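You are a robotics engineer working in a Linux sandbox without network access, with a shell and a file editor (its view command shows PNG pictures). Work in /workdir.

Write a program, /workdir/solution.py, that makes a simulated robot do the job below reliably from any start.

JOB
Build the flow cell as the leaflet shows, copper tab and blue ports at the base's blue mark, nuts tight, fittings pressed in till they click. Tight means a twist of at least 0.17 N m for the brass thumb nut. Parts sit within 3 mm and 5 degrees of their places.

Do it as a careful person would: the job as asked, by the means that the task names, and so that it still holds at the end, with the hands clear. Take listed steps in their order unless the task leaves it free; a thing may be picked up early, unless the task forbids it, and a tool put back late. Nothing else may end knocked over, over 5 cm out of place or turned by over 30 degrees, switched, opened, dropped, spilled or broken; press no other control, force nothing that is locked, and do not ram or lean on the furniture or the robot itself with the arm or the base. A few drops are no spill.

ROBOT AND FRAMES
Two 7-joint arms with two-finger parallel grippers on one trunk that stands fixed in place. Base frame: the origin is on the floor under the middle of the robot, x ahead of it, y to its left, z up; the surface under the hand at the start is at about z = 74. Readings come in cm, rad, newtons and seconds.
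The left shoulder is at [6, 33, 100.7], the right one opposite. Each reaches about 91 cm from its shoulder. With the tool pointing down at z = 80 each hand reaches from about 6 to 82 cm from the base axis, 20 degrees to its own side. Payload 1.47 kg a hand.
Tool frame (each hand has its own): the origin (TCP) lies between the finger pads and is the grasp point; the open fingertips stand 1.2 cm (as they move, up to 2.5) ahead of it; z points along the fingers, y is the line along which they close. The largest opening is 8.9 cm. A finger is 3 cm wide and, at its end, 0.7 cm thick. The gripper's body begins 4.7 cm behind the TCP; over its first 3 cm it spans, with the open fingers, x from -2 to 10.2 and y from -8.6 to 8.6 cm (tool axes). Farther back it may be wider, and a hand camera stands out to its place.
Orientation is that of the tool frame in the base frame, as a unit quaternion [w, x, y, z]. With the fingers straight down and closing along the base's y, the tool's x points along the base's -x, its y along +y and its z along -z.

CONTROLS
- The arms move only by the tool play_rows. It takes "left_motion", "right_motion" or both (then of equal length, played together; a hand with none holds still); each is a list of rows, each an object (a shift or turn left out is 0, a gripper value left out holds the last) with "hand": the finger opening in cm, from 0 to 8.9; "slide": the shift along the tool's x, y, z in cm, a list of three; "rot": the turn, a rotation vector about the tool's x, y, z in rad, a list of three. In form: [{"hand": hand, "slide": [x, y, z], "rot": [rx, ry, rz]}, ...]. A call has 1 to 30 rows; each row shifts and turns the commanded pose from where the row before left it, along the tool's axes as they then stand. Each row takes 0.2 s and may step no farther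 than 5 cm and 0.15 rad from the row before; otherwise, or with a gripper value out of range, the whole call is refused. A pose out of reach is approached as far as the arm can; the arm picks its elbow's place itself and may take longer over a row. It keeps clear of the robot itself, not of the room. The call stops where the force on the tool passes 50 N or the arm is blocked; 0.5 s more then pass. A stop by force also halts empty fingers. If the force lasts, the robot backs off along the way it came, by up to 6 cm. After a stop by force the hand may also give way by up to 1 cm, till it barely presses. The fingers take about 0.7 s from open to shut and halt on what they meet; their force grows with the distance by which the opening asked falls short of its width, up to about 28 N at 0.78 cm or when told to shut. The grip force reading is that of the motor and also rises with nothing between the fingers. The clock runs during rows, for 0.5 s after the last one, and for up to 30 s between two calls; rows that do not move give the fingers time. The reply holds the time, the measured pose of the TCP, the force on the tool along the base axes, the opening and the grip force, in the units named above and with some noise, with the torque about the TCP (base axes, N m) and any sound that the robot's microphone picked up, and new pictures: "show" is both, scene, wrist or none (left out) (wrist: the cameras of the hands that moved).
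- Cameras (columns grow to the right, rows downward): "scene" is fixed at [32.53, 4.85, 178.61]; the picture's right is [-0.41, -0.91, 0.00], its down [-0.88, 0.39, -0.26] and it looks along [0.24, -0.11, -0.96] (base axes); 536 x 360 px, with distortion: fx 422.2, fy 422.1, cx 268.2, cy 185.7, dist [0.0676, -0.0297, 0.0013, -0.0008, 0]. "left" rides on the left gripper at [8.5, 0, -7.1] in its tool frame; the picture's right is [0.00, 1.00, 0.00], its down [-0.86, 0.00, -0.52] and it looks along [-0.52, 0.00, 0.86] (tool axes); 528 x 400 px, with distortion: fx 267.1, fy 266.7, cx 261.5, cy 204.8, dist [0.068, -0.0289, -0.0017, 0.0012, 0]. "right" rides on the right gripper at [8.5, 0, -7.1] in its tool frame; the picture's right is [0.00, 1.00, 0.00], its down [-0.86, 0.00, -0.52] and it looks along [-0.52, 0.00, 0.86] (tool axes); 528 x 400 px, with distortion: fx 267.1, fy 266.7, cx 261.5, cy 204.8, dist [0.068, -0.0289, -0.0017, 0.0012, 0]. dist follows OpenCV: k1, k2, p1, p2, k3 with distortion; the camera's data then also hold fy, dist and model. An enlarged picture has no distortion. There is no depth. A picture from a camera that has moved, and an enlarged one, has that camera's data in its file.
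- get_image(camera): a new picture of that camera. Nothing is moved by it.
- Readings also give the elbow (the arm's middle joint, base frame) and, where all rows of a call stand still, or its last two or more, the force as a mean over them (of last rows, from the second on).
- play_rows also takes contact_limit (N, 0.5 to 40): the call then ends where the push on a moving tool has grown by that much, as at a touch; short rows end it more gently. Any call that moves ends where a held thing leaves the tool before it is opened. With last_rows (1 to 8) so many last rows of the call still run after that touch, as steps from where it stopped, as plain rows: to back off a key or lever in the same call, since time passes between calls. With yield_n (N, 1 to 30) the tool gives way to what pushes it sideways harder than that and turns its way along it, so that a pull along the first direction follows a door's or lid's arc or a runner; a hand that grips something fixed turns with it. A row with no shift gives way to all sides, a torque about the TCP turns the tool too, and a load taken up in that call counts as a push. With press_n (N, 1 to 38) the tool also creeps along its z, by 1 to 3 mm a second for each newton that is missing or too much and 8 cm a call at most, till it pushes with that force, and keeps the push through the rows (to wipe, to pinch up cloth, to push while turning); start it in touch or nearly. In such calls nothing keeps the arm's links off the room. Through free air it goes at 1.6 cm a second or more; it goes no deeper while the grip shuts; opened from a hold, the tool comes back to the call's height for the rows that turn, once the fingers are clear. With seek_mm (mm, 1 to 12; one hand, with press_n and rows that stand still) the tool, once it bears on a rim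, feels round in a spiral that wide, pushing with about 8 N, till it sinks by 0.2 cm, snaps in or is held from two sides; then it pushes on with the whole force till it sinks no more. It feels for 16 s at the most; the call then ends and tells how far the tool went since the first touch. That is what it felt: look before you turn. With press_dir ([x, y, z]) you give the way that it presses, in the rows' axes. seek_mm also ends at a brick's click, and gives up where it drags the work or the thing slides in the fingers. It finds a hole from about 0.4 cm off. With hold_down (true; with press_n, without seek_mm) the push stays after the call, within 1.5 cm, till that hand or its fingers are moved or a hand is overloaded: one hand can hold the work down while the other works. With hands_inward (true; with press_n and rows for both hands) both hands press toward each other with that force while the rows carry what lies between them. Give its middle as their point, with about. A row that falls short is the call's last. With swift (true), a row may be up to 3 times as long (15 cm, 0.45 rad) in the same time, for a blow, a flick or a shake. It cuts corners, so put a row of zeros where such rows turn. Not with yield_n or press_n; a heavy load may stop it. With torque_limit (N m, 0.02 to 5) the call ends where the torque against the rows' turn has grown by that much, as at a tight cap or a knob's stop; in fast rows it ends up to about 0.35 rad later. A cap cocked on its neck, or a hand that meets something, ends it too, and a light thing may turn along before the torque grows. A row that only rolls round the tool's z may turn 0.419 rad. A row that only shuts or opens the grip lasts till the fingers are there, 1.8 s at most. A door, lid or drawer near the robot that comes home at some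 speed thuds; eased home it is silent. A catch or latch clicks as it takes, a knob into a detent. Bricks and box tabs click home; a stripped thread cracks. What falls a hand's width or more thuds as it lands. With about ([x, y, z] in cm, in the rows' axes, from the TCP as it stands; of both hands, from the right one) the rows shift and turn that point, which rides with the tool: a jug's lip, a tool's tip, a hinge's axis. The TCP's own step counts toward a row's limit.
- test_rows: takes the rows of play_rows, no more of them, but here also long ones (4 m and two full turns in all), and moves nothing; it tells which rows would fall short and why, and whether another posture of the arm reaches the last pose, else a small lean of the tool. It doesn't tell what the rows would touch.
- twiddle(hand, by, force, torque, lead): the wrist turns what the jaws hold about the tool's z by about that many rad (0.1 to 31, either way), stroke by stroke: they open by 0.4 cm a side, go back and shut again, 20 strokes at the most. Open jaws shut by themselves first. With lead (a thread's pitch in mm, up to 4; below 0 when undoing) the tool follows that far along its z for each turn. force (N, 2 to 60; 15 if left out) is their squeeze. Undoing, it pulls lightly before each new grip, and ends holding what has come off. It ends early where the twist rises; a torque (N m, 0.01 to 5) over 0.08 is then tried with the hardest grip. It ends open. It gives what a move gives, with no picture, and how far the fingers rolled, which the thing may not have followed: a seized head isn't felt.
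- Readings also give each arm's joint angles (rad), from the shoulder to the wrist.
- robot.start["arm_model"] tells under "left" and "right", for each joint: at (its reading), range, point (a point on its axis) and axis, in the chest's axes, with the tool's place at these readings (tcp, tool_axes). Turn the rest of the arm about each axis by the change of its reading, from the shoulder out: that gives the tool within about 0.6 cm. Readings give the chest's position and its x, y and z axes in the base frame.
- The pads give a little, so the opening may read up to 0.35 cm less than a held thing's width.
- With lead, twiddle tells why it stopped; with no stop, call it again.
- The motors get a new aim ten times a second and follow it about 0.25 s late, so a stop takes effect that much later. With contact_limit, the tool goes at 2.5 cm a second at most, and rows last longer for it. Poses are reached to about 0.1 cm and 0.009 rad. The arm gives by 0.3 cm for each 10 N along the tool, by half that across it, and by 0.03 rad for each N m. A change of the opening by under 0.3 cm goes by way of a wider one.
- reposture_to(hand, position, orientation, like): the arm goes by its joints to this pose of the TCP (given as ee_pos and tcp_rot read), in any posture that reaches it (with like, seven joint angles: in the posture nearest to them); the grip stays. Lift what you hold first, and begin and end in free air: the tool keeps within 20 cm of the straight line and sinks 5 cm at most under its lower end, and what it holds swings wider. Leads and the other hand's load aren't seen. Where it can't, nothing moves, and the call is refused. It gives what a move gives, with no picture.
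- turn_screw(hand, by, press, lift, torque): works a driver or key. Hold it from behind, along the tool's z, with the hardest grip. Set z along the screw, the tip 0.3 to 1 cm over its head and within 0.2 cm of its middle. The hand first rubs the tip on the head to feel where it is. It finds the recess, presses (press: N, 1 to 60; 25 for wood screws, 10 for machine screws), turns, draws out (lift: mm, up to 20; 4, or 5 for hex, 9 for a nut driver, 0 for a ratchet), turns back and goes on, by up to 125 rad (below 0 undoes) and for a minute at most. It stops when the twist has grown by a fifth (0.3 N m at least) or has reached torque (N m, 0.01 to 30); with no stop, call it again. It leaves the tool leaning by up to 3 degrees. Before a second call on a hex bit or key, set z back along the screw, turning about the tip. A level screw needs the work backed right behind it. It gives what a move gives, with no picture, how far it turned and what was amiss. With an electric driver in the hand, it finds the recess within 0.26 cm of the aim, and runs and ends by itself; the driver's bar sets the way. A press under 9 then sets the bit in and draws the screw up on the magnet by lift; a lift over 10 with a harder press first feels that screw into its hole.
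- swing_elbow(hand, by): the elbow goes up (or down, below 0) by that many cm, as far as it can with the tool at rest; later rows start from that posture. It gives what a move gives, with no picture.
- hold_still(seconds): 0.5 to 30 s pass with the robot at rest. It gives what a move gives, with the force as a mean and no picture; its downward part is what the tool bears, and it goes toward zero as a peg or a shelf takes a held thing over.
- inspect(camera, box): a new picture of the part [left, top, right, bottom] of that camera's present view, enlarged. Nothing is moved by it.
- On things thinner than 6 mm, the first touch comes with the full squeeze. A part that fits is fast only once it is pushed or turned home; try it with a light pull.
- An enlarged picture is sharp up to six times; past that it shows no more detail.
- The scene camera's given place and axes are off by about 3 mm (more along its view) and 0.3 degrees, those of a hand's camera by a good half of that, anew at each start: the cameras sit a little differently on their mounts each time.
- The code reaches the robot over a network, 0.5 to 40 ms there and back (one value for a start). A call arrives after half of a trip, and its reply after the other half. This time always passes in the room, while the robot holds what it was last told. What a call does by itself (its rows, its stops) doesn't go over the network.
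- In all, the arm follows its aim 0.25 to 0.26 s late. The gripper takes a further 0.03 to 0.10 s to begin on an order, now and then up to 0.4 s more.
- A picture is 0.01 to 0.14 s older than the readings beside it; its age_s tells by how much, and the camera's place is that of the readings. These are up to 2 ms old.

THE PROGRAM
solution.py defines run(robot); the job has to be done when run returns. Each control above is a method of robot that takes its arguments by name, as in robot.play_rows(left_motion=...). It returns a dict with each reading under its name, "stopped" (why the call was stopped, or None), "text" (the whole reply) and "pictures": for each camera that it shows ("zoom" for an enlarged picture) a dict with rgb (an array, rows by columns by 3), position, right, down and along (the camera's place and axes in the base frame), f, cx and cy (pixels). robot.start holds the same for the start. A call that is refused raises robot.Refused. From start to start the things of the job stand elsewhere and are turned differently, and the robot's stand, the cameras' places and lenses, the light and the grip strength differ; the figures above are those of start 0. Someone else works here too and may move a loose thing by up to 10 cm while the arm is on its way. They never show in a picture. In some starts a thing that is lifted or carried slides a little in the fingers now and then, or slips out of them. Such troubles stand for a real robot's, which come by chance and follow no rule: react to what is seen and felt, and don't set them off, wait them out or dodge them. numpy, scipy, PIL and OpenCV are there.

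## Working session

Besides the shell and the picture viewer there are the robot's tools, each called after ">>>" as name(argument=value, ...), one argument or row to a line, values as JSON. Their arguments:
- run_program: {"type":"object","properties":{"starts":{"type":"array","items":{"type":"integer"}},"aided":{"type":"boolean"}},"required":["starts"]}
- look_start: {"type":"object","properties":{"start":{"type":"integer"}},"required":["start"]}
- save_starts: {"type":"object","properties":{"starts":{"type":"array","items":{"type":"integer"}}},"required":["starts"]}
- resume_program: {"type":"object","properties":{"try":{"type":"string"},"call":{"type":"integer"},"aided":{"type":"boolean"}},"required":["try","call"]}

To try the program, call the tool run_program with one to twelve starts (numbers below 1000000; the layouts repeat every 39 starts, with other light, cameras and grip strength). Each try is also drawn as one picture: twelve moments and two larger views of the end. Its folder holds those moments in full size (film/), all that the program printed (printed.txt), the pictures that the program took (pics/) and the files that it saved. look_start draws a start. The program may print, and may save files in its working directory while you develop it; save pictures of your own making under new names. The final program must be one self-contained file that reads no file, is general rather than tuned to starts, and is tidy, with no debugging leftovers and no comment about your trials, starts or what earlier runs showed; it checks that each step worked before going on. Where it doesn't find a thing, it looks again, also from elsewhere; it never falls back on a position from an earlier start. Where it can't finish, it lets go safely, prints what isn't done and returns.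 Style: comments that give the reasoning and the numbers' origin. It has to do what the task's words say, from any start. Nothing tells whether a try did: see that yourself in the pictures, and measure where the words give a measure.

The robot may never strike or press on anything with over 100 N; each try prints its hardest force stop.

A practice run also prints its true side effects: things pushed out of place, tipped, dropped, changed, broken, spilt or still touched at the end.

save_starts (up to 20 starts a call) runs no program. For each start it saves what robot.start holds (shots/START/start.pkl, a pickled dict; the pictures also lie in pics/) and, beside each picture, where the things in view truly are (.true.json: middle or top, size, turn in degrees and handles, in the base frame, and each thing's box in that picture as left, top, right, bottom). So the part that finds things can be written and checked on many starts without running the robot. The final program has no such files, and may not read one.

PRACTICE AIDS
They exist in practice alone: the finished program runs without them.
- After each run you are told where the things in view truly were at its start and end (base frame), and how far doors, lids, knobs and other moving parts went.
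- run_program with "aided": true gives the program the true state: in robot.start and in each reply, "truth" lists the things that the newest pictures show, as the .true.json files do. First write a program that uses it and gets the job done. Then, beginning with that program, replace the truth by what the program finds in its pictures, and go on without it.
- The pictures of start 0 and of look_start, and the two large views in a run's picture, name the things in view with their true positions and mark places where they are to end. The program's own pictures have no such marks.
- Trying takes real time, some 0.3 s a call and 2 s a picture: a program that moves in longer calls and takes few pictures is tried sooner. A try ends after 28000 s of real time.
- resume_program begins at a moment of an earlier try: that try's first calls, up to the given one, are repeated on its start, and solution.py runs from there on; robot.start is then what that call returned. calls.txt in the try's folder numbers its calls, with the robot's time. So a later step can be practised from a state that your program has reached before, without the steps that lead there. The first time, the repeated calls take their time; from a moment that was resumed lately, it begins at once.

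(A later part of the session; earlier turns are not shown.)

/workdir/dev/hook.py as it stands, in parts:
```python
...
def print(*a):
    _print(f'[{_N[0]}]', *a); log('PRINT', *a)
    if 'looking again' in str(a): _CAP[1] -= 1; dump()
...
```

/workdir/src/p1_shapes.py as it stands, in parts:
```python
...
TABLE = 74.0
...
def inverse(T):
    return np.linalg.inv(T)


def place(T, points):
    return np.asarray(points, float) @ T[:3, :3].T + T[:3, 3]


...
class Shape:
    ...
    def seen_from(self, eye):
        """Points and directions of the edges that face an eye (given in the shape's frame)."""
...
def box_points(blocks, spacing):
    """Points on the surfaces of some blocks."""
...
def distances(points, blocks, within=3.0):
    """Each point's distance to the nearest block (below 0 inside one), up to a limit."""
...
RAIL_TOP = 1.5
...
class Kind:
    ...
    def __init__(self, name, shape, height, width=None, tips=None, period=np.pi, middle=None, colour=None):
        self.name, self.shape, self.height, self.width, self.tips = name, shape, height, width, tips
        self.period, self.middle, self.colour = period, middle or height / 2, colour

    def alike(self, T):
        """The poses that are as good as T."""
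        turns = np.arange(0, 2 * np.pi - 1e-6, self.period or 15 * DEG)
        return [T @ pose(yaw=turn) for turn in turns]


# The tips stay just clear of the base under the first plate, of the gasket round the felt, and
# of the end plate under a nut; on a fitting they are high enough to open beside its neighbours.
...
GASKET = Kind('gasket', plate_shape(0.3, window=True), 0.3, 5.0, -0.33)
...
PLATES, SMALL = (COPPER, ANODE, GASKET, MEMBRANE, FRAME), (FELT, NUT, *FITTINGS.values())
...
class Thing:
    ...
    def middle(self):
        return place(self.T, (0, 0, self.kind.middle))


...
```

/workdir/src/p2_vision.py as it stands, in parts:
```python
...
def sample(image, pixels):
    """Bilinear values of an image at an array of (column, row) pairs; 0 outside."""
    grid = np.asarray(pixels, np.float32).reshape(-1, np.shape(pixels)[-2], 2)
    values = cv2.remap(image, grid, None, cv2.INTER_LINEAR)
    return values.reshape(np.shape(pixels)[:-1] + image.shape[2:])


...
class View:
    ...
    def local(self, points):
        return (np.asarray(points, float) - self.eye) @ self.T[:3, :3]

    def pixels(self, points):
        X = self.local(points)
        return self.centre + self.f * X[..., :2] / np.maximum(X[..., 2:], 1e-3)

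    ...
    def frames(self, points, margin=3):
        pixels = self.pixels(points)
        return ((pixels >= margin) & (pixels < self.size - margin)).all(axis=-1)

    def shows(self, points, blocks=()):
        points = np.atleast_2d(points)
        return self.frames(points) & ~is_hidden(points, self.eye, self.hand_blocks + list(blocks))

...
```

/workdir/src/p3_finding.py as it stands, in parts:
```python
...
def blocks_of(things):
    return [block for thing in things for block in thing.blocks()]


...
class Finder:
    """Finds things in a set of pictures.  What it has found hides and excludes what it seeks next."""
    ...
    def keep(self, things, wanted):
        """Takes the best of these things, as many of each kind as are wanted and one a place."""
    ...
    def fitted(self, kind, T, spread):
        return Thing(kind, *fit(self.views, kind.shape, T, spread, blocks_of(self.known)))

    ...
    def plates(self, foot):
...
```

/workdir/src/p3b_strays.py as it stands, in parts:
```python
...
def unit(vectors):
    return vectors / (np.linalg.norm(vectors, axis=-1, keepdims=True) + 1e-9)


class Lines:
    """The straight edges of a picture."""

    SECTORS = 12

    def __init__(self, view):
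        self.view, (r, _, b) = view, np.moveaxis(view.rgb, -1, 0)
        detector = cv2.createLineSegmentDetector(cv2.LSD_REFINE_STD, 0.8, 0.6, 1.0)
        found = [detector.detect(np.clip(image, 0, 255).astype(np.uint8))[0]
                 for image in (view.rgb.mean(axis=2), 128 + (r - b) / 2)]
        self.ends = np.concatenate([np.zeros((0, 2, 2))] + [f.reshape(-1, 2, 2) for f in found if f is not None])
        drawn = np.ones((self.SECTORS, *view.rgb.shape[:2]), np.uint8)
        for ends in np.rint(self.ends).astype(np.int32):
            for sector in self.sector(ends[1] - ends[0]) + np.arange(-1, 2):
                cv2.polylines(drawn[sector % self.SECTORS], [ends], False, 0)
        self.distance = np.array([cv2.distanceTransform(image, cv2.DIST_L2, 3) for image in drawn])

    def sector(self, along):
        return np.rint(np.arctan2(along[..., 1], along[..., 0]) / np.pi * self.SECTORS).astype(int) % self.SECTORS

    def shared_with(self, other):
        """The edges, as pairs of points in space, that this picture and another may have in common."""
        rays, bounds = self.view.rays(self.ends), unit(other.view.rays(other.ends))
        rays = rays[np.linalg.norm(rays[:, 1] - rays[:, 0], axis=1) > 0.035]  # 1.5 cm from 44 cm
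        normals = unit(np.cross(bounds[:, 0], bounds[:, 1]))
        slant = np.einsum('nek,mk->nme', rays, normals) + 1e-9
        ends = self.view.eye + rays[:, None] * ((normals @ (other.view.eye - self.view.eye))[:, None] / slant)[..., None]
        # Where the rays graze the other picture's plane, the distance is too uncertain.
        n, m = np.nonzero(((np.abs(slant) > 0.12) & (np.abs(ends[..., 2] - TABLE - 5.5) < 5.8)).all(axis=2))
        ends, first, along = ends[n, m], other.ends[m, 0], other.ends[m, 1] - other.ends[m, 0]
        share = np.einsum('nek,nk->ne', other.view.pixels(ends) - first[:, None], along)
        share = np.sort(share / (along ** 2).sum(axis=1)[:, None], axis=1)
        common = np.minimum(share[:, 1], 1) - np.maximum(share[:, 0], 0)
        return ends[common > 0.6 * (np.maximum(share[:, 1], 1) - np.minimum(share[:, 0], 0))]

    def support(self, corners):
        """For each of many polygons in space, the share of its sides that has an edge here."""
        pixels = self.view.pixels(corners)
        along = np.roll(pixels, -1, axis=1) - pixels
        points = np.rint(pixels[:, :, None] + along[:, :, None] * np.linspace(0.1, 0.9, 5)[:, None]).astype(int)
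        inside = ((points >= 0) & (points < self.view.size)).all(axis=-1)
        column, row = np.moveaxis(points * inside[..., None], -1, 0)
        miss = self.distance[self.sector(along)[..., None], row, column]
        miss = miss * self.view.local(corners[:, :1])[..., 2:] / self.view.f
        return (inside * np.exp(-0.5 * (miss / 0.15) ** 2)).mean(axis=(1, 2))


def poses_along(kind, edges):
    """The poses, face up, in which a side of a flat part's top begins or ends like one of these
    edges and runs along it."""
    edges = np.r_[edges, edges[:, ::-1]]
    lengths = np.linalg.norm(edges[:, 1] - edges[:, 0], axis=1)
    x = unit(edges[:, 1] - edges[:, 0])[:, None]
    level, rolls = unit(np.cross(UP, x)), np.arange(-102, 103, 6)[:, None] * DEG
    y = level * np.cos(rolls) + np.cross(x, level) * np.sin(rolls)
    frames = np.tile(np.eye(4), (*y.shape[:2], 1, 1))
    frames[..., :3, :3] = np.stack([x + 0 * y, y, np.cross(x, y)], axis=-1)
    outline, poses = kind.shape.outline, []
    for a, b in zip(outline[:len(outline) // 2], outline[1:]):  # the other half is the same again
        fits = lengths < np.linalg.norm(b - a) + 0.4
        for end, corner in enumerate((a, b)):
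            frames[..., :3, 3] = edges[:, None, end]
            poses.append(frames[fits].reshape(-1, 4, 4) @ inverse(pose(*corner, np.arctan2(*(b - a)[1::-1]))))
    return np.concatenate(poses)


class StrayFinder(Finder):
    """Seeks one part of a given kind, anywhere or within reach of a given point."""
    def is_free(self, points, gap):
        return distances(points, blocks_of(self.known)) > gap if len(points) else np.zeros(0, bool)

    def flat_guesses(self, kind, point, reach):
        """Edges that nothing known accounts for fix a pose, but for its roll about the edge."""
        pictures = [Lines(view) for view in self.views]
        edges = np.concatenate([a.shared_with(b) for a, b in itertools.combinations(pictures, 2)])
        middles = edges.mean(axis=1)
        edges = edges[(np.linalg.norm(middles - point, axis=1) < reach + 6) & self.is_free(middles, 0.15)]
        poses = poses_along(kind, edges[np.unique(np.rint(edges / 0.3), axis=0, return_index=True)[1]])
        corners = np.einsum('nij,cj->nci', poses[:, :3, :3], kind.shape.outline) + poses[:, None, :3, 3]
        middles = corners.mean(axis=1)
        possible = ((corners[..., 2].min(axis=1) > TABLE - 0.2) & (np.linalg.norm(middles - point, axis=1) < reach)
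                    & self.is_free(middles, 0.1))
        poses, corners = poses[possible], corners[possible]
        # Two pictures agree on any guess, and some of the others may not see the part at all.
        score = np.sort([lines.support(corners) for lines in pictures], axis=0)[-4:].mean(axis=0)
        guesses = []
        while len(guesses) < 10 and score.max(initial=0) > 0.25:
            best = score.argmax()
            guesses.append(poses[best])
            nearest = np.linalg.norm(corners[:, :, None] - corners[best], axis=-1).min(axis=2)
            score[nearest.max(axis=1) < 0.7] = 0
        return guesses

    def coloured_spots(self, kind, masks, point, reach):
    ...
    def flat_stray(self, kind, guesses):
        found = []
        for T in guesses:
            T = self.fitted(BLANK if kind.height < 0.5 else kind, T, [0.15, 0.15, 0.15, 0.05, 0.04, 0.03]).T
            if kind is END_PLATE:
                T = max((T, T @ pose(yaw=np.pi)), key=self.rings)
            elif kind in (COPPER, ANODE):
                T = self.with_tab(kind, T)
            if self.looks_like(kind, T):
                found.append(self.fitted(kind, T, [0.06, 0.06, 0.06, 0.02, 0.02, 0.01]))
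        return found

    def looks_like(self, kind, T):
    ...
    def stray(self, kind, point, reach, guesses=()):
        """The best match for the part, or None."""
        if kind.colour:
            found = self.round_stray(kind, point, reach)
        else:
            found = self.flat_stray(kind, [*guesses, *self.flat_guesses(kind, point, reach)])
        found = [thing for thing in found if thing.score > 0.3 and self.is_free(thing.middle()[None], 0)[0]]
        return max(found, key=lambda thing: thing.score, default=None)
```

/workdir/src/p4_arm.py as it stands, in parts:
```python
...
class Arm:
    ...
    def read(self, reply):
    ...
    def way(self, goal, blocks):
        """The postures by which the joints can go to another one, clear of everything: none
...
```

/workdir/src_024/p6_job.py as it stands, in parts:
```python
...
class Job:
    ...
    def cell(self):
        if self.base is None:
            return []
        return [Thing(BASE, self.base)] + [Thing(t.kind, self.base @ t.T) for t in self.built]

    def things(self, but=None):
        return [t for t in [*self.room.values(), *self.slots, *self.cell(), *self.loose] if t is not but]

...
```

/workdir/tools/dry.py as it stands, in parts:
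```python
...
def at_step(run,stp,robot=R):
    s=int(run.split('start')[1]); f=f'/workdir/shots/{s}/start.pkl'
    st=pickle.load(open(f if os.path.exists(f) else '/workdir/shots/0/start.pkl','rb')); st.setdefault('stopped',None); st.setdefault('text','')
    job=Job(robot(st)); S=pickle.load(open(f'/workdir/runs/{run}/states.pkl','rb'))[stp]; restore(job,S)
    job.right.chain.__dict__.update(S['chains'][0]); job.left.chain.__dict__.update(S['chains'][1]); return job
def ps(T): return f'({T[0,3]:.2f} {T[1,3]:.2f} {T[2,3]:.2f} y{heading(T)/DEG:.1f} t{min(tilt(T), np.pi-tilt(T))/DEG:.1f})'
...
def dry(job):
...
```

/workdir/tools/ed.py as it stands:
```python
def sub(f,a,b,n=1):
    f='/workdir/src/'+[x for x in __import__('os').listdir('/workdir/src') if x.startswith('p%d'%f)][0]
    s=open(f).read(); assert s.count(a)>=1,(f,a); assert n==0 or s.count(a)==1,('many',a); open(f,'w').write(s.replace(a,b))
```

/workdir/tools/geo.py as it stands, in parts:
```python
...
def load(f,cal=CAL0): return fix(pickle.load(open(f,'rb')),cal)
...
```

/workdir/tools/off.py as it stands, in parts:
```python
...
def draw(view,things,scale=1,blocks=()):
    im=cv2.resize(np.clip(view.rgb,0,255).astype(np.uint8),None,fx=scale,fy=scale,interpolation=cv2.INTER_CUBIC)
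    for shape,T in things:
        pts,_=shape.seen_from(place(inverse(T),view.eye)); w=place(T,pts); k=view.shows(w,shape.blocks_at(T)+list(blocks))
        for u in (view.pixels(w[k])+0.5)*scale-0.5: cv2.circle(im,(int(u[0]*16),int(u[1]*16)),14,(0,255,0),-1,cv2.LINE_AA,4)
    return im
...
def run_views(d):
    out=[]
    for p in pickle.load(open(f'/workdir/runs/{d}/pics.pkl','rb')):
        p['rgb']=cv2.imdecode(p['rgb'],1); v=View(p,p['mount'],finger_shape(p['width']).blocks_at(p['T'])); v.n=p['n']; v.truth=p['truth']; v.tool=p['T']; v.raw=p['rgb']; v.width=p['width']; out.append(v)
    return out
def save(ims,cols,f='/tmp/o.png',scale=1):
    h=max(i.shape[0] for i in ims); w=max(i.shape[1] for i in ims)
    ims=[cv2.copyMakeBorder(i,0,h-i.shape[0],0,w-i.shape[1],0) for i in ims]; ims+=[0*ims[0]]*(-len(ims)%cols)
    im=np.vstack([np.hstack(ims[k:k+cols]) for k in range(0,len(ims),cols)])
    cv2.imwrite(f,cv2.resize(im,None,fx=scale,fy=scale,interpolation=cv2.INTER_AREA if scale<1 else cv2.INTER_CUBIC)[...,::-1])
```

```bash
cd /workdir; mv src/p6_job.py src/p7_job.py; mv src/p5_plan.py src/p6_plan.py; mv src/p4_arm.py src/p5_arm.py; mv src/p3b_strays.py src/p4_strays.py; cat > /tmp/a.py <<'E'
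exec(open('/workdir/tools/dry.py').read().split("ONLY=")[0])
S=pickle.load(open('/workdir/runs/024_start6/states.pkl','rb')); print({k:v['n'] for k,v in S.items()})
vs=run_views('024_start6'); ims=[]
for stp,lo,hi in ((5,174,187),(9,360,372)):
    job=at_step('024_start6',stp); V=[v for v in vs if lo<=v.n<=hi]
    f=Finder(V,job.grey,[t for t in job.room.values()]+job.cell()); loose=f.keep(f.plates(TABLE+RAIL_TOP),job.parts[len(job.built):])
    job.loose=[t for t in job.loose if t.kind not in PLATES]+loose
    t=time.time(); F=StrayFinder(V,job.grey,job.things()); G=F.flat_guesses(GASKET,np.array([60,-15,78]),70); print(len(G),time.time()-t)
    r=F.stray(GASKET,np.array([60,-15,78]),70); print(time.time()-t, r and (ps(r.T),r.score),[(x['centre'],x['tilt'],x['yaw']) for x in V[-2].truth if 'gasket' in x['name']])
    for v in V:
        if r and v.frames(r.middle()[None])[0]: 
            u=v.pixels(r.middle()).astype(int)*2; im=draw(v,[(GASKET.shape,r.T)],2); ims.append(cv2.getRectSubPix(im,(300,300),tuple(map(float,u))))
save(ims,5,scale=0.8)
E
python3 /tmp/a.py
```

```text
{0: 31, 1: 67, 2: 86, 3: 108, 4: 145, 5: 164, 6: 223, 7: 242, 8: 294, 9: 331}
10 2.803713798522949
9.05203127861023 ('(66.20 -11.13 80.52 y0.7 t65.5)', 0.6514979397242512) [([65.9, -9.4, 76.4], 0, -179.0), ([66.0, -8.4, 79.4], 52, 1.0), ([70.8, 13.3, 75.6], 0, 6.0), ([59.6, 20.2, 75.6], 0, 6.0)]
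10 2.173489809036255
7.151843786239624 ('(66.57 -12.98 76.30 y-179.3 t66.2)', 0.6022530090851687) [([65.9, -9.4, 76.4], 0, -179.0), ([65.9, -4.7, 75.4], 32, 1.0), ([66.0, -9.4, 78.1], 0, 1.0), ([65.9, -9.4, 77.5], 0, 1.0)]
```

View /tmp/o.png

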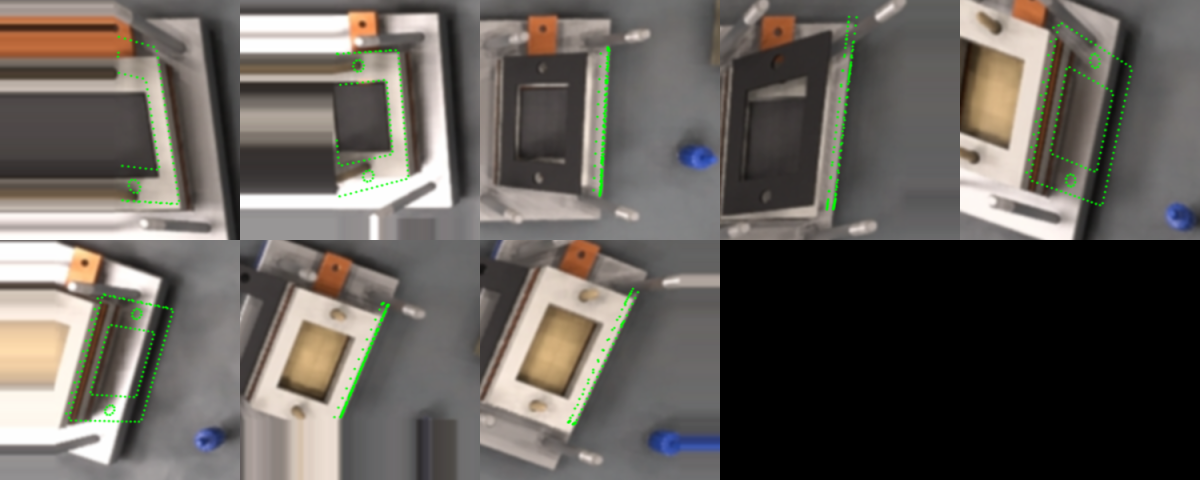

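```bash
cd /workdir; cat > /tmp/e.py <<'E'
exec(open('/workdir/tools/ed.py').read())
s=open('/workdir/src/p4_strays.py').read()
a=s.index('class Lines:'); b=s.index('    def sector(self')
s=s[:a]+'''class Lines:
    """The straight edges of a picture that none of the known things accounts for."""

    SECTORS = 12

    def __init__(self, view, known):
        self.view, (r, _, b) = view, np.moveaxis(view.rgb, -1, 0)
        detector = cv2.createLineSegmentDetector(cv2.LSD_REFINE_STD, 0.8, 0.6, 1.0)
        found = [detector.detect(np.clip(image, 0, 255).astype(np.uint8))[0]
                 for image in (view.rgb.mean(axis=2), 128 + (r - b) / 2)]
        self.ends = np.concatenate([np.zeros((0, 2, 2))] + [f.reshape(-1, 2, 2) for f in found if f is not None])
        strokes = []
        for thing in known:
            points, along = thing.kind.shape.seen_from(place(inverse(thing.T), view.eye))
            ends = place(thing.T, points[:, None] + along[:, None] * [[-0.3], [0.3]])
            strokes += list(view.pixels(ends[view.shows(ends[:, 0], blocks_of(known))]))
        self.draw(strokes)
        self.ends = self.ends[(self.misses(self.ends[:, 0], self.ends[:, 1]) > 1.5).mean(axis=-1) > 0.3]
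        self.draw(self.ends)

    def draw(self, lines):
        """For each direction, a map of the distance to the nearest line that runs about that way."""
        drawn = np.ones((self.SECTORS, *self.view.rgb.shape[:2]), np.uint8)
        for ends in lines:
            for sector in self.sector(ends[1] - ends[0]) + np.arange(-1, 2):
                cv2.polylines(drawn[sector % self.SECTORS], [np.rint(ends).astype(np.int32)], False, 0)
        self.distance = np.array([cv2.distanceTransform(image, cv2.DIST_L2, 3) for image in drawn])

    def misses(self, a, b):
        """How many pixels five points on each line from a to b lie from the drawn lines."""
        points = np.rint(a[..., None, :] + (b - a)[..., None, :] * np.linspace(0.1, 0.9, 5)[:, None]).astype(int)
        inside = ((points >= 0) & (points < self.view.size)).all(axis=-1)
        column, row = np.moveaxis(points * inside[..., None], -1, 0)
        return np.where(inside, np.minimum(self.distance[self.sector(b - a)[..., None], row, column], 99), 99)

'''+s[b:]
a=s.index('    def support(self'); b=s.index('def poses_along')
s=s[:a]+'''    def support(self, poses, corners):
        """For each of many faces in space, the share of its sides that has an edge here.  A face
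        seen edge-on would match any single line, so it counts for less."""
        pixels, scale = self.view.pixels(corners), self.view.local(corners[:, :1])[..., 2:] / self.view.f
        met = np.exp(-0.5 * (self.misses(pixels, np.roll(pixels, -1, axis=1)) * scale / 0.15) ** 2)
        facing = np.abs((unit(self.view.eye - poses[:, :3, 3]) * poses[:, :3, 2]).sum(axis=1))
        return met.mean(axis=(1, 2)) * np.minimum(1, 2.5 * facing)


'''+s[b:]
s=s.replace('Lines(view) for','Lines(view, self.known) for').replace('lines.support(corners)','lines.support(poses, corners)')
s=s.replace('''        middles = corners.mean(axis=1)
        possible = ((corners[..., 2].min(axis=1) > TABLE - 0.2) & (np.linalg.norm(middles - point, axis=1) < reach)
                    & self.is_free(middles, 0.1))
''','''        possible = (corners[..., 2].min(axis=1) > TABLE - 0.2) & (np.linalg.norm(poses[:, :3, 3] - point, axis=1) < reach)
''')
s=s.replace('''        while len(guesses) < 10 and score.max(initial=0) > 0.25:
            best = score.argmax()
            guesses.append(poses[best])
            nearest = np.linalg.norm(corners[:, :, None] - corners[best], axis=-1).min(axis=2)
            score[nearest.max(axis=1) < 0.7] = 0
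        return guesses
''','''        for best in np.argsort(-score)[:3000]:
            T = poses[best]
            if len(guesses) < 10 and score[best] > 0.15 and self.rests(kind, T, 0.45) and all(
                    np.linalg.norm(G[:3, 2:] - T[:3, 2:], axis=0) @ [3, 1] > 0.7 for G in guesses):
                guesses.append(T)
        return guesses
''')
s=s.replace('''    def flat_guesses(self''','''    def rests(self, kind, T, error):
        """Whether a part at this pose lies on something, and not in it."""
        points = place(T, kind.shape.edges[::3, 0])
        gaps = np.minimum(distances(points, blocks_of(self.known)), points[:, 2] - TABLE)
        return -error < gaps.min() < error + 0.2

    def plainness(self, kind, T):
        """The share of a flat part's face that is free of edges, as a true face is."""
        points, edges = kind.face, []
        for view in self.views:
            under = place(inverse(T), view.eye)[2] < 0
            face = place(T, points * [1, 1, not under])
            face = face[view.shows(face, blocks_of(self.known))]
            if len(face) and abs(unit(view.eye - T[:3, 3]) @ T[:3, 2]) > 0.4:
                edges += list(np.linalg.norm(sample(view.field, view.pixels(face)), axis=-1) > 4.0 ** 2)
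        return 1 - np.mean(edges or [1])

    def flat_guesses(self''')
s=s.replace('''                found.append(self.fitted(kind, T, [0.06, 0.06, 0.06, 0.02, 0.02, 0.01]))
''','''                found.append(self.fitted(kind, T, [0.06, 0.06, 0.06, 0.02, 0.02, 0.01]))
                found[-1].score *= self.plainness(kind, found[-1].T)
''')
s=s.replace("thing.score > 0.3 and self.is_free(thing.middle()[None], 0)[0]]","thing.score > 0.3 and self.rests(kind, thing.T, 0.25)]")
open('/workdir/src/p4_strays.py','w').write(s)
sub(1,'''        self.period, self.middle, self.colour = period, middle or height / 2, colour
''','''        self.period, self.middle, self.colour = period, middle or height / 2, colour

    @functools.cached_property
    def face(self):
        """Points on the top that keep clear of its edges."""
        points = box_points(self.shape.blocks, 0.4)
        points = points[points[:, 2] > self.height - 0.01]
        return points[np.linalg.norm(points[:, None] - self.shape.edges[:, 0], axis=-1).min(axis=1) > 0.36]
''')
E
python3 /tmp/e.py; python3 /tmp/a.py
```

```text
{0: 31, 1: 67, 2: 86, 3: 108, 4: 145, 5: 164, 6: 223, 7: 242, 8: 294, 9: 331}
10 2.0738818645477295
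6.558171272277832 None [([65.9, -9.4, 76.4], 0, -179.0), ([66.0, -8.4, 79.4], 52, 1.0), ([70.8, 13.3, 75.6], 0, 6.0), ([59.6, 20.2, 75.6], 0, 6.0)]
10 2.081355094909668
7.7922210693359375 None [([65.9, -9.4, 76.4], 0, -179.0), ([65.9, -4.7, 75.4], 32, 1.0), ([66.0, -9.4, 78.1], 0, 1.0), ([65.9, -9.4, 77.5], 0, 1.0)]Traceback (most recent call last):
  File "/tmp/a.py", line 13, in <module>
    save(ims,5,scale=0.8)
    ~~~~^^^^^^^^^^^^^^^^^
  File "<string>", line 29, in save
ValueError: max() iterable argument is empty
```

View /tmp/o.png

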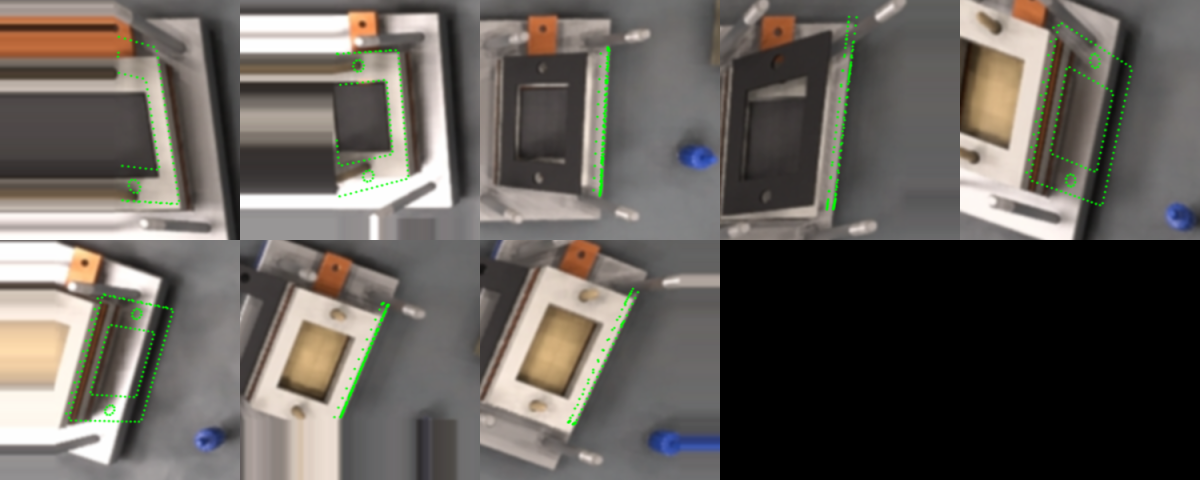

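```bash
cd /workdir; ls; wc -l src/*.py src_024/*.py tools/* dev/*; cat src/p1_shapes.py
```

```text
__pycache__
data
dev
pics
runs
shots
solution.py
src
src_021
src_024
start0
tools
   352 src/p1_shapes.py
   236 src/p2_vision.py
   243 src/p3_finding.py
   190 src/p4_strays.py
   239 src/p5_arm.py
   149 src/p6_plan.py
   521 src/p7_job.py
   313 src_024/p1_shapes.py
   233 src_024/p2_vision.py
   240 src_024/p3_finding.py
   267 src_024/p4_arm.py
   149 src_024/p5_plan.py
   521 src_024/p6_job.py
    67 tools/dry.py
     3 tools/ed.py
    28 tools/geo.py
     5 tools/ls.sh
    11 tools/mk.sh
    57 tools/mock.py
     1 tools/mockall.sh
    32 tools/off.py
     8 tools/pic.py
     4 tools/pk.py
    13 tools/sheet.py
    13 tools/smoke.py
    17 dev/e1.py
    19 dev/e10.py
    35 dev/e2.py
    37 dev/e3.py
    29 dev/e4.py
    16 dev/e5.py
    17 dev/e6.py
    39 dev/e7.py
    45 dev/e8.py
    16 dev/e9.py
    77 dev/hook.py
   126 dev/lib0.py
  4368 total
"""Builds the flow cell that the leaflet shows.

The right hand does the assembly; the left hand only brings parts that the right one cannot
reach.  Parts are found by fitting models of their edges to the hand cameras' pictures: roughly
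in a survey from above, exactly from close by before each grasp, and once more in the fingers.
Lengths are in cm, angles in rad, forces in N; poses are 4 x 4 matrices in the base frame.
"""
import functools
import itertools
import re

import cv2
import numpy as np
from scipy import fft, ndimage
from scipy.spatial.transform import Rotation

TABLE = 74.0
DEG = np.pi / 180


class Trouble(Exception):
    """A step did not work out; the text says what was seen or felt."""


class Refusal(Trouble):
    """The robot did not take an order, and nothing has moved."""


# ---------------------------------------------------------------------------------------------
# Poses
# ---------------------------------------------------------------------------------------------

def pose(x=0.0, y=0.0, z=0.0, yaw=0.0):
    c, s = np.cos(yaw), np.sin(yaw)
    return np.array([[c, -s, 0, x], [s, c, 0, y], [0, 0, 1, z], [0, 0, 0, 1.0]])


def step(shift=(0, 0, 0), turn=(0, 0, 0)):
    """The pose made of a shift and a rotation vector."""
    T = pose(*shift)
    T[:3, :3] = cv2.Rodrigues(np.asarray(turn, float))[0]
    return T


def inverse(T):
    return np.linalg.inv(T)


def place(T, points):
    return np.asarray(points, float) @ T[:3, :3].T + T[:3, 3]


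def difference(A, B):
    """Shift and rotation vector that lead from pose A to pose B, in A's axes."""
    D = inverse(A) @ B
    return np.r_[D[:3, 3], Rotation.from_matrix(D[:3, :3]).as_rotvec()]


def heading(T):
    return np.arctan2(T[1, 0], T[0, 0])


def tilt(T):
    return np.arccos(np.clip(T[2, 2], -1, 1))


def apart(A, B):
    """Distance of two poses as seen from above."""
    return np.linalg.norm(A[:2, 3] - B[:2, 3])


def raised(T, dz):
    return pose(z=dz) @ T


def wrap(angle, period=2 * np.pi):
    return (angle + period / 2) % period - period / 2


# ---------------------------------------------------------------------------------------------
# Shapes.  All sizes were measured in enlarged hand-camera pictures.  A shape's origin is the
# middle of its foot; x runs along its length, from the blue end to the red end.
# ---------------------------------------------------------------------------------------------

UP = np.array([0, 0, 1.0])


def rectangle(length, width, x=0.0):
    a, b = length / 2, width / 2
    return [(x - a, -b), (x + a, -b), (x + a, b), (x - a, b)]


def circle(radius, x=0.0, y=0.0, corners=16):
    angles = np.arange(corners) * 2 * np.pi / corners
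    reach = radius / np.cos(np.pi / corners)  # so that the sides' middles lie on the circle
    return np.c_[x + reach * np.cos(angles), y + reach * np.sin(angles)]


class Shape:
    """The edges that a camera can see of a thing, and the blocks that it fills."""

    def __init__(self):
        self.edges = np.zeros((0, 4, 3))  # point, direction and the normals of its two faces
        self.posts = []                   # x, y, bottom z and radius, top z and radius
        self.blocks = []                  # pose of the middle, half sizes, radius of the corners
        self.outline = None               # the corners of the first rim

    def rim(self, corners, z, face=1, spacing=0.3):
        """The edge of a top (face=1) or bottom face; corners go anticlockwise round the solid."""
        corners = np.c_[corners, np.full(len(corners), z)]
        self.outline = corners if self.outline is None else self.outline
        for a, b in zip(corners, np.roll(corners, -1, axis=0)):
            length = np.linalg.norm(b - a)
            along, count = (b - a) / length, max(1, int(length / spacing))
            rows = [[a + (b - a) * (i + 0.5) / count, along, face * UP, np.cross(along, UP)]
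                    for i in range(count)]
            self.edges = np.r_[self.edges, rows]
        return self

    def hole(self, corners, z):
        return self.rim(corners[::-1], z)

    def block(self, middle, size, rounded=0.0):
        self.blocks.append((pose(*middle), np.array(size) / 2, rounded))
        return self

    def slab(self, length, width, bottom, top, x=0.0, spacing=0.3):
        corners = rectangle(length, width, x)
        self.rim(corners, top, 1, spacing).rim(corners, bottom, -1, 2 * spacing)
        return self.block((x, 0, (bottom + top) / 2), (length, width, top - bottom))

    def post(self, x, y, bottom, top, radius, top_radius=None, corners=16):
        top_radius = top_radius or radius
        self.posts.append((x, y, bottom, radius, top, top_radius))
        self.rim(circle(top_radius, x, y, corners), top)
        return self.block((x, y, (bottom + top) / 2), (2 * radius, 2 * radius, top - bottom), radius)

    def blocks_at(self, T):
        return [(T @ B, half, rounded) for B, half, rounded in self.blocks]

    def seen_from(self, eye):
        """Points and directions of the edges that face an eye (given in the shape's frame)."""
        points, along = self.edges[:, 0], self.edges[:, 1]
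        facing = np.einsum('nfk,nk->nf', self.edges[:, 2:], eye - points).max(axis=1) > 0
        points, along = [points[facing]], [along[facing]]
        for x, y, z0, r0, z1, r1 in self.posts:
            bearing = np.arctan2(eye[1] - y, eye[0] - x)
            spread = np.arccos(min(1, r0 / (np.hypot(eye[0] - x, eye[1] - y) + 1e-9)))
            share = np.arange(0.15, z1 - z0, 0.3)[:, None] / (z1 - z0)
            for side in (bearing - spread, bearing + spread):
                out = np.array([np.cos(side), np.sin(side), 0])
                a, b = [x, y, z0] + r0 * out, [x, y, z1] + r1 * out
                points.append(a + share * (b - a))
                along.append(np.tile((b - a) / np.linalg.norm(b - a), (len(share), 1)))
        return np.concatenate(points), np.concatenate(along)


def box_points(blocks, spacing):
    """Points on the surfaces of some blocks."""
    clouds = []
    for B, half, rounded in blocks:
        axes = [np.linspace(-h, h, int(2 * h / spacing) + 2) for h in half]
        grid = np.stack(np.meshgrid(*axes), axis=-1).reshape(-1, 3)
        grid = grid[(np.abs(grid) > half - 1e-6).any(axis=1)]
        if rounded:
            grid[:, :2] *= np.minimum(1, rounded / (np.linalg.norm(grid[:, :2], axis=1) + 1e-9))[:, None]
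        clouds.append(place(B, grid))
    return np.concatenate(clouds)


def distances(points, blocks, within=3.0):
    """Each point's distance to the nearest block (below 0 inside one), up to a limit."""
    nearest = np.full(len(points), within)
    low, high = points.min(axis=0), points.max(axis=0)
    middle, reach = (low + high) / 2, np.linalg.norm(high - low) / 2 + within
    for B, half, rounded in blocks:
        if np.linalg.norm(np.maximum(np.abs((middle - B[:3, 3]) @ B[:3, :3]) - half, 0)) < reach:
            out = np.abs((points - B[:3, 3]) @ B[:3, :3]) - half
            flat = out[:, :2] + rounded
            side = np.linalg.norm(np.maximum(flat, 0), axis=1) + np.minimum(flat.max(axis=1), 0) - rounded
            gap = np.hypot(np.maximum(side, 0), np.maximum(out[:, 2], 0))
            nearest = np.minimum(nearest, gap + np.minimum(np.maximum(side, out[:, 2]), 0))
    return nearest


PLATE, WINDOW, FELT_LENGTH = (7.4, 5.0), (4.2, 3.2), 4.0
PINS = [(-3.0, 0.0), (3.0, 0.0)]
RODS = [(-4.6, -3.0), (4.6, 3.0), (4.6, -3.0), (-4.6, 3.0)]  # crosswise, to clamp evenly
PORTS = [('red', 1.45, -1.5), ('red', 1.45, 1.5), ('blue', -1.45, -1.5), ('blue', -1.45, 1.5)]
BASE_TOP, PAD_TOP, PIN_TOP, ROD_TOP = 1.6, 2.0, 6.6, 8.3
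BODY = (0.9, 2.4, 0.66)  # a fitting's knurled body: bottom, top, radius; the spigot is below it
HOLDER_TOP, HOLDER_HOLES = 1.6, (-6.75, -2.25, 2.25, 6.75)
RAIL_TOP = 1.5


def plate_shape(thickness, window=False, tab=0):
    shape = Shape().slab(*PLATE, 0, thickness)
    for x, y in PINS:
        shape.hole(circle(0.31, x, y, 10), thickness)
    if window:
        shape.hole(rectangle(*WINDOW), thickness)
    if tab:
        shape.slab(2.4, 1.6, 0, thickness, x=tab * 4.9)
    return shape


def base_shape():
    shape = Shape().slab(12.0, 8.4, 0, BASE_TOP).slab(*PLATE, BASE_TOP, PAD_TOP)
    for x, y in RODS:
        shape.post(x, y, BASE_TOP, ROD_TOP, 0.3, corners=8)
    for x, y in PINS:
        shape.post(x, y, PAD_TOP, PIN_TOP - 0.4, 0.25, corners=4)
    return shape


def end_plate_shape():
    half = [(-6, -4.2), (-3.5, -4.2), (-3.5, -2.7), (3.5, -2.7), (3.5, -4.2), (6, -4.2)]
    corners = half + [(-x, -y) for x, y in half]
    shape = Shape().rim(corners, 1.4).rim(corners, 0, -1, 0.6).block((0, 0, 0.7), (12, 5.4, 1.4))
    for x in (-4.75, 4.75):
        shape.block((x, 0, 0.7), (2.5, 8.4, 1.4))
    for x, y in RODS:
        shape.hole(circle(0.37, x, y, 10), 1.4)
    for _, x, y in PORTS:
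        shape.hole(circle(1.04, x, y), 1.4).hole(circle(0.525, x, y, 10), 1.4)
    return shape


def nut_shape():
    """A knurled head on a narrower collar; the thread takes only with the collar down."""
    shape = Shape().post(0, 0, 0.55, 1.6, 1.23, corners=32).rim(circle(1.23, corners=24), 0.55, -1)
    shape.post(0, 0, 0, 0.55, 0.75, corners=4).rim(circle(0.75, corners=24), 0, -1)
    return shape.hole(circle(0.33, corners=24), 1.6).rim(circle(0.33, corners=24)[::-1], 0, -1)


def fitting_shape():
    bottom, top, radius = BODY
    shape = Shape().post(0, 0, bottom, top, radius).rim(circle(radius), bottom, -1)
    shape.post(0, 0, 0, bottom, 0.3, corners=4).rim(circle(0.3, corners=12), 0, -1)
    return shape.post(0, 0, 2.9, 3.6, 0.28, 0.17).block((0, 0, 2.65), (0.8, 0.8, 0.5), 0.4)


def holder_shape():
    shape = Shape().slab(17.0, 4.0, 0, HOLDER_TOP)
    for x in HOLDER_HOLES:
        shape.hole(circle(0.37, x, 0, 8), HOLDER_TOP)
    return shape


def slot_shape():
    """The piece of the ribbed board under one plate: two rails on a thin sheet."""
    shape = Shape().block((0, 0, 0.25), (10.4, 8.4, 0.5))
    for x in (-2.4, 2.4):
        shape.block((x, 0, RAIL_TOP / 2), (0.4, 8.4, RAIL_TOP))
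    return shape


def leaflet_shape(lean=34 * DEG, width=42.0, height=33.0):
    """A board that leans back from its foot, which runs along y."""
    sheet = Shape().rim(rectangle(height, width, height / 2), 0, 1, 0.7)
    sheet.block((height / 2, 0, -0.4), (height, width, 0.8))
    T = step(turn=(0, lean - np.pi / 2, 0))
    sheet.edges, sheet.blocks = sheet.edges @ T[:3, :3].T, sheet.blocks_at(T)
    return sheet


def apparatus_shape():
    """The row of boxes left of the parts board, known by its end box.  Bottles and tanks stand
    on it, and hoses lie before it."""
    shape = Shape().slab(10.3, 6.8, 1.3, 8.9).block((0, 36.6, 4.45), (10.3, 80, 8.9))
    shape.block((0.7, 0, 8.5), (3, 6.8, 17)).block((2, 44.5, 12), (14, 80, 24))
    return shape.block((-12, 36.6, 0.7), (34, 80, 1.4))


class Kind:
    """A sort of thing.  width: between the faces by which it is held; tips: how far over its foot
    the fingertips end then; period: the turn after which it is the same again (0 if round)."""

    def __init__(self, name, shape, height, width=None, tips=None, period=np.pi, middle=None, colour=None):
        self.name, self.shape, self.height, self.width, self.tips = name, shape, height, width, tips
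        self.period, self.middle, self.colour = period, middle or height / 2, colour

    def face(self):
        """Points on the top that keep clear of its edges."""
        points = box_points(self.shape.blocks, 0.4)
        points = points[points[:, 2] > self.height - 0.01]
        return points[np.linalg.norm(points[:, None] - self.shape.edges[:, 0], axis=-1).min(axis=1) > 0.36]

    def alike(self, T):
        """The poses that are as good as T."""
        turns = np.arange(0, 2 * np.pi - 1e-6, self.period or 15 * DEG)
        return [T @ pose(yaw=turn) for turn in turns]


# The tips stay just clear of the base under the first plate, of the gasket round the felt, and
# of the end plate under a nut; on a fitting they are high enough to open beside its neighbours.
BASE = Kind('base', base_shape(), BASE_TOP, 6.5, 3.2, 2 * np.pi)  # held by its two pins
COPPER = Kind('copper cathode', plate_shape(0.3, tab=-1), 0.3, 5.0, -0.33, 2 * np.pi)
ANODE = Kind('titanium anode', plate_shape(0.3, tab=1), 0.3, 5.0, -0.33, 2 * np.pi)
GASKET = Kind('gasket', plate_shape(0.3, window=True), 0.3, 5.0, -0.33)
MEMBRANE = Kind('membrane', plate_shape(0.3, window=True), 0.3, 5.0, -0.33)
FRAME = Kind('flow frame', plate_shape(0.8, window=True), 0.8, 5.0, 0.05)
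BLANK = Kind('plate', plate_shape(0.3), 0.3)  # what those five have in common
FELT = Kind('felt pad', Shape().slab(FELT_LENGTH, 3.0, 0, 1.0, spacing=0.15), 1.0, 3.0, 0.48)
END_PLATE = Kind('end plate', end_plate_shape(), 1.4, 5.4, 0.2, 2 * np.pi)
NUT = Kind('thumb nut', nut_shape(), 1.6, 2.45, 0.3, 0, 1.05, 'brass')
FITTINGS = {colour: Kind(colour + ' fitting', fitting_shape(), 3.6, 1.27, 1.8, 0, 1.65, colour)
            for colour in ('red', 'blue')}
HOLDER = Kind('fitting holder', holder_shape(), HOLDER_TOP)
SLOT = Kind('place on the parts board', slot_shape(), RAIL_TOP)
LEAFLET = Kind('leaflet', leaflet_shape(), 0.0)
WALL = Kind('wall', Shape().block((0, -20, 40), (400, 40, 200)), 0.0)
APPARATUS = Kind('apparatus', apparatus_shape(), 8.9)
PLATES, SMALL = (COPPER, ANODE, GASKET, MEMBRANE, FRAME), (FELT, NUT, *FITTINGS.values())

# Steps 2 to 12 of the leaflet, each with the height of its foot over the base's foot.
LAYERS = [(COPPER, 2.0), (GASKET, 2.3), (FELT, 2.3), (FRAME, 2.6), (GASKET, 3.39),
          (MEMBRANE, 3.68), (GASKET, 3.98), (FRAME, 4.27), (GASKET, 5.06), (ANODE, 5.35),
          (END_PLATE, 5.63)]
CELL_TOP = LAYERS[-1][1] + END_PLATE.height


class Thing:
    def __init__(self, kind, T, score=1.0):
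        self.kind, self.T, self.score = kind, T, score

    def blocks(self):
        return self.kind.shape.blocks_at(self.T)

    def middle(self):
        return place(self.T, (0, 0, self.kind.middle))


# ---------------------------------------------------------------------------------------------
# The gripper, in its tool frame (measured in pictures from the other hand's camera)
# ---------------------------------------------------------------------------------------------

def finger_tip(opening):
    """How far the fingertips stand ahead of the TCP."""
    return float(np.interp(opening, [0, 1.2, 2.5, 5, 7, 8.9], [2.45, 2.5, 2.5, 2.28, 1.87, 1.22]))


def finger_shape(opening):
    """Each finger is a pad plate with a rib on its back, and two links that lead to the body."""
    a, tip, shape = opening / 2, finger_tip(opening), Shape()
    for side in (-1, 1):
        shape.block((0, side * (a + 0.35), tip - 1.95), (3.0, 0.7, 3.9))
        shape.block((0, side * (a + 0.98), tip - 2.4), (1.5, 0.56, 3.0))
        shape.block((0, side * (a + 1.0), tip - 5.2), (2.8, 1.8, 2.8))
        shape.block((0, side * (a + 3.1), tip - 7.3), (1.4, 3.2, 4.0))
    return shape
```

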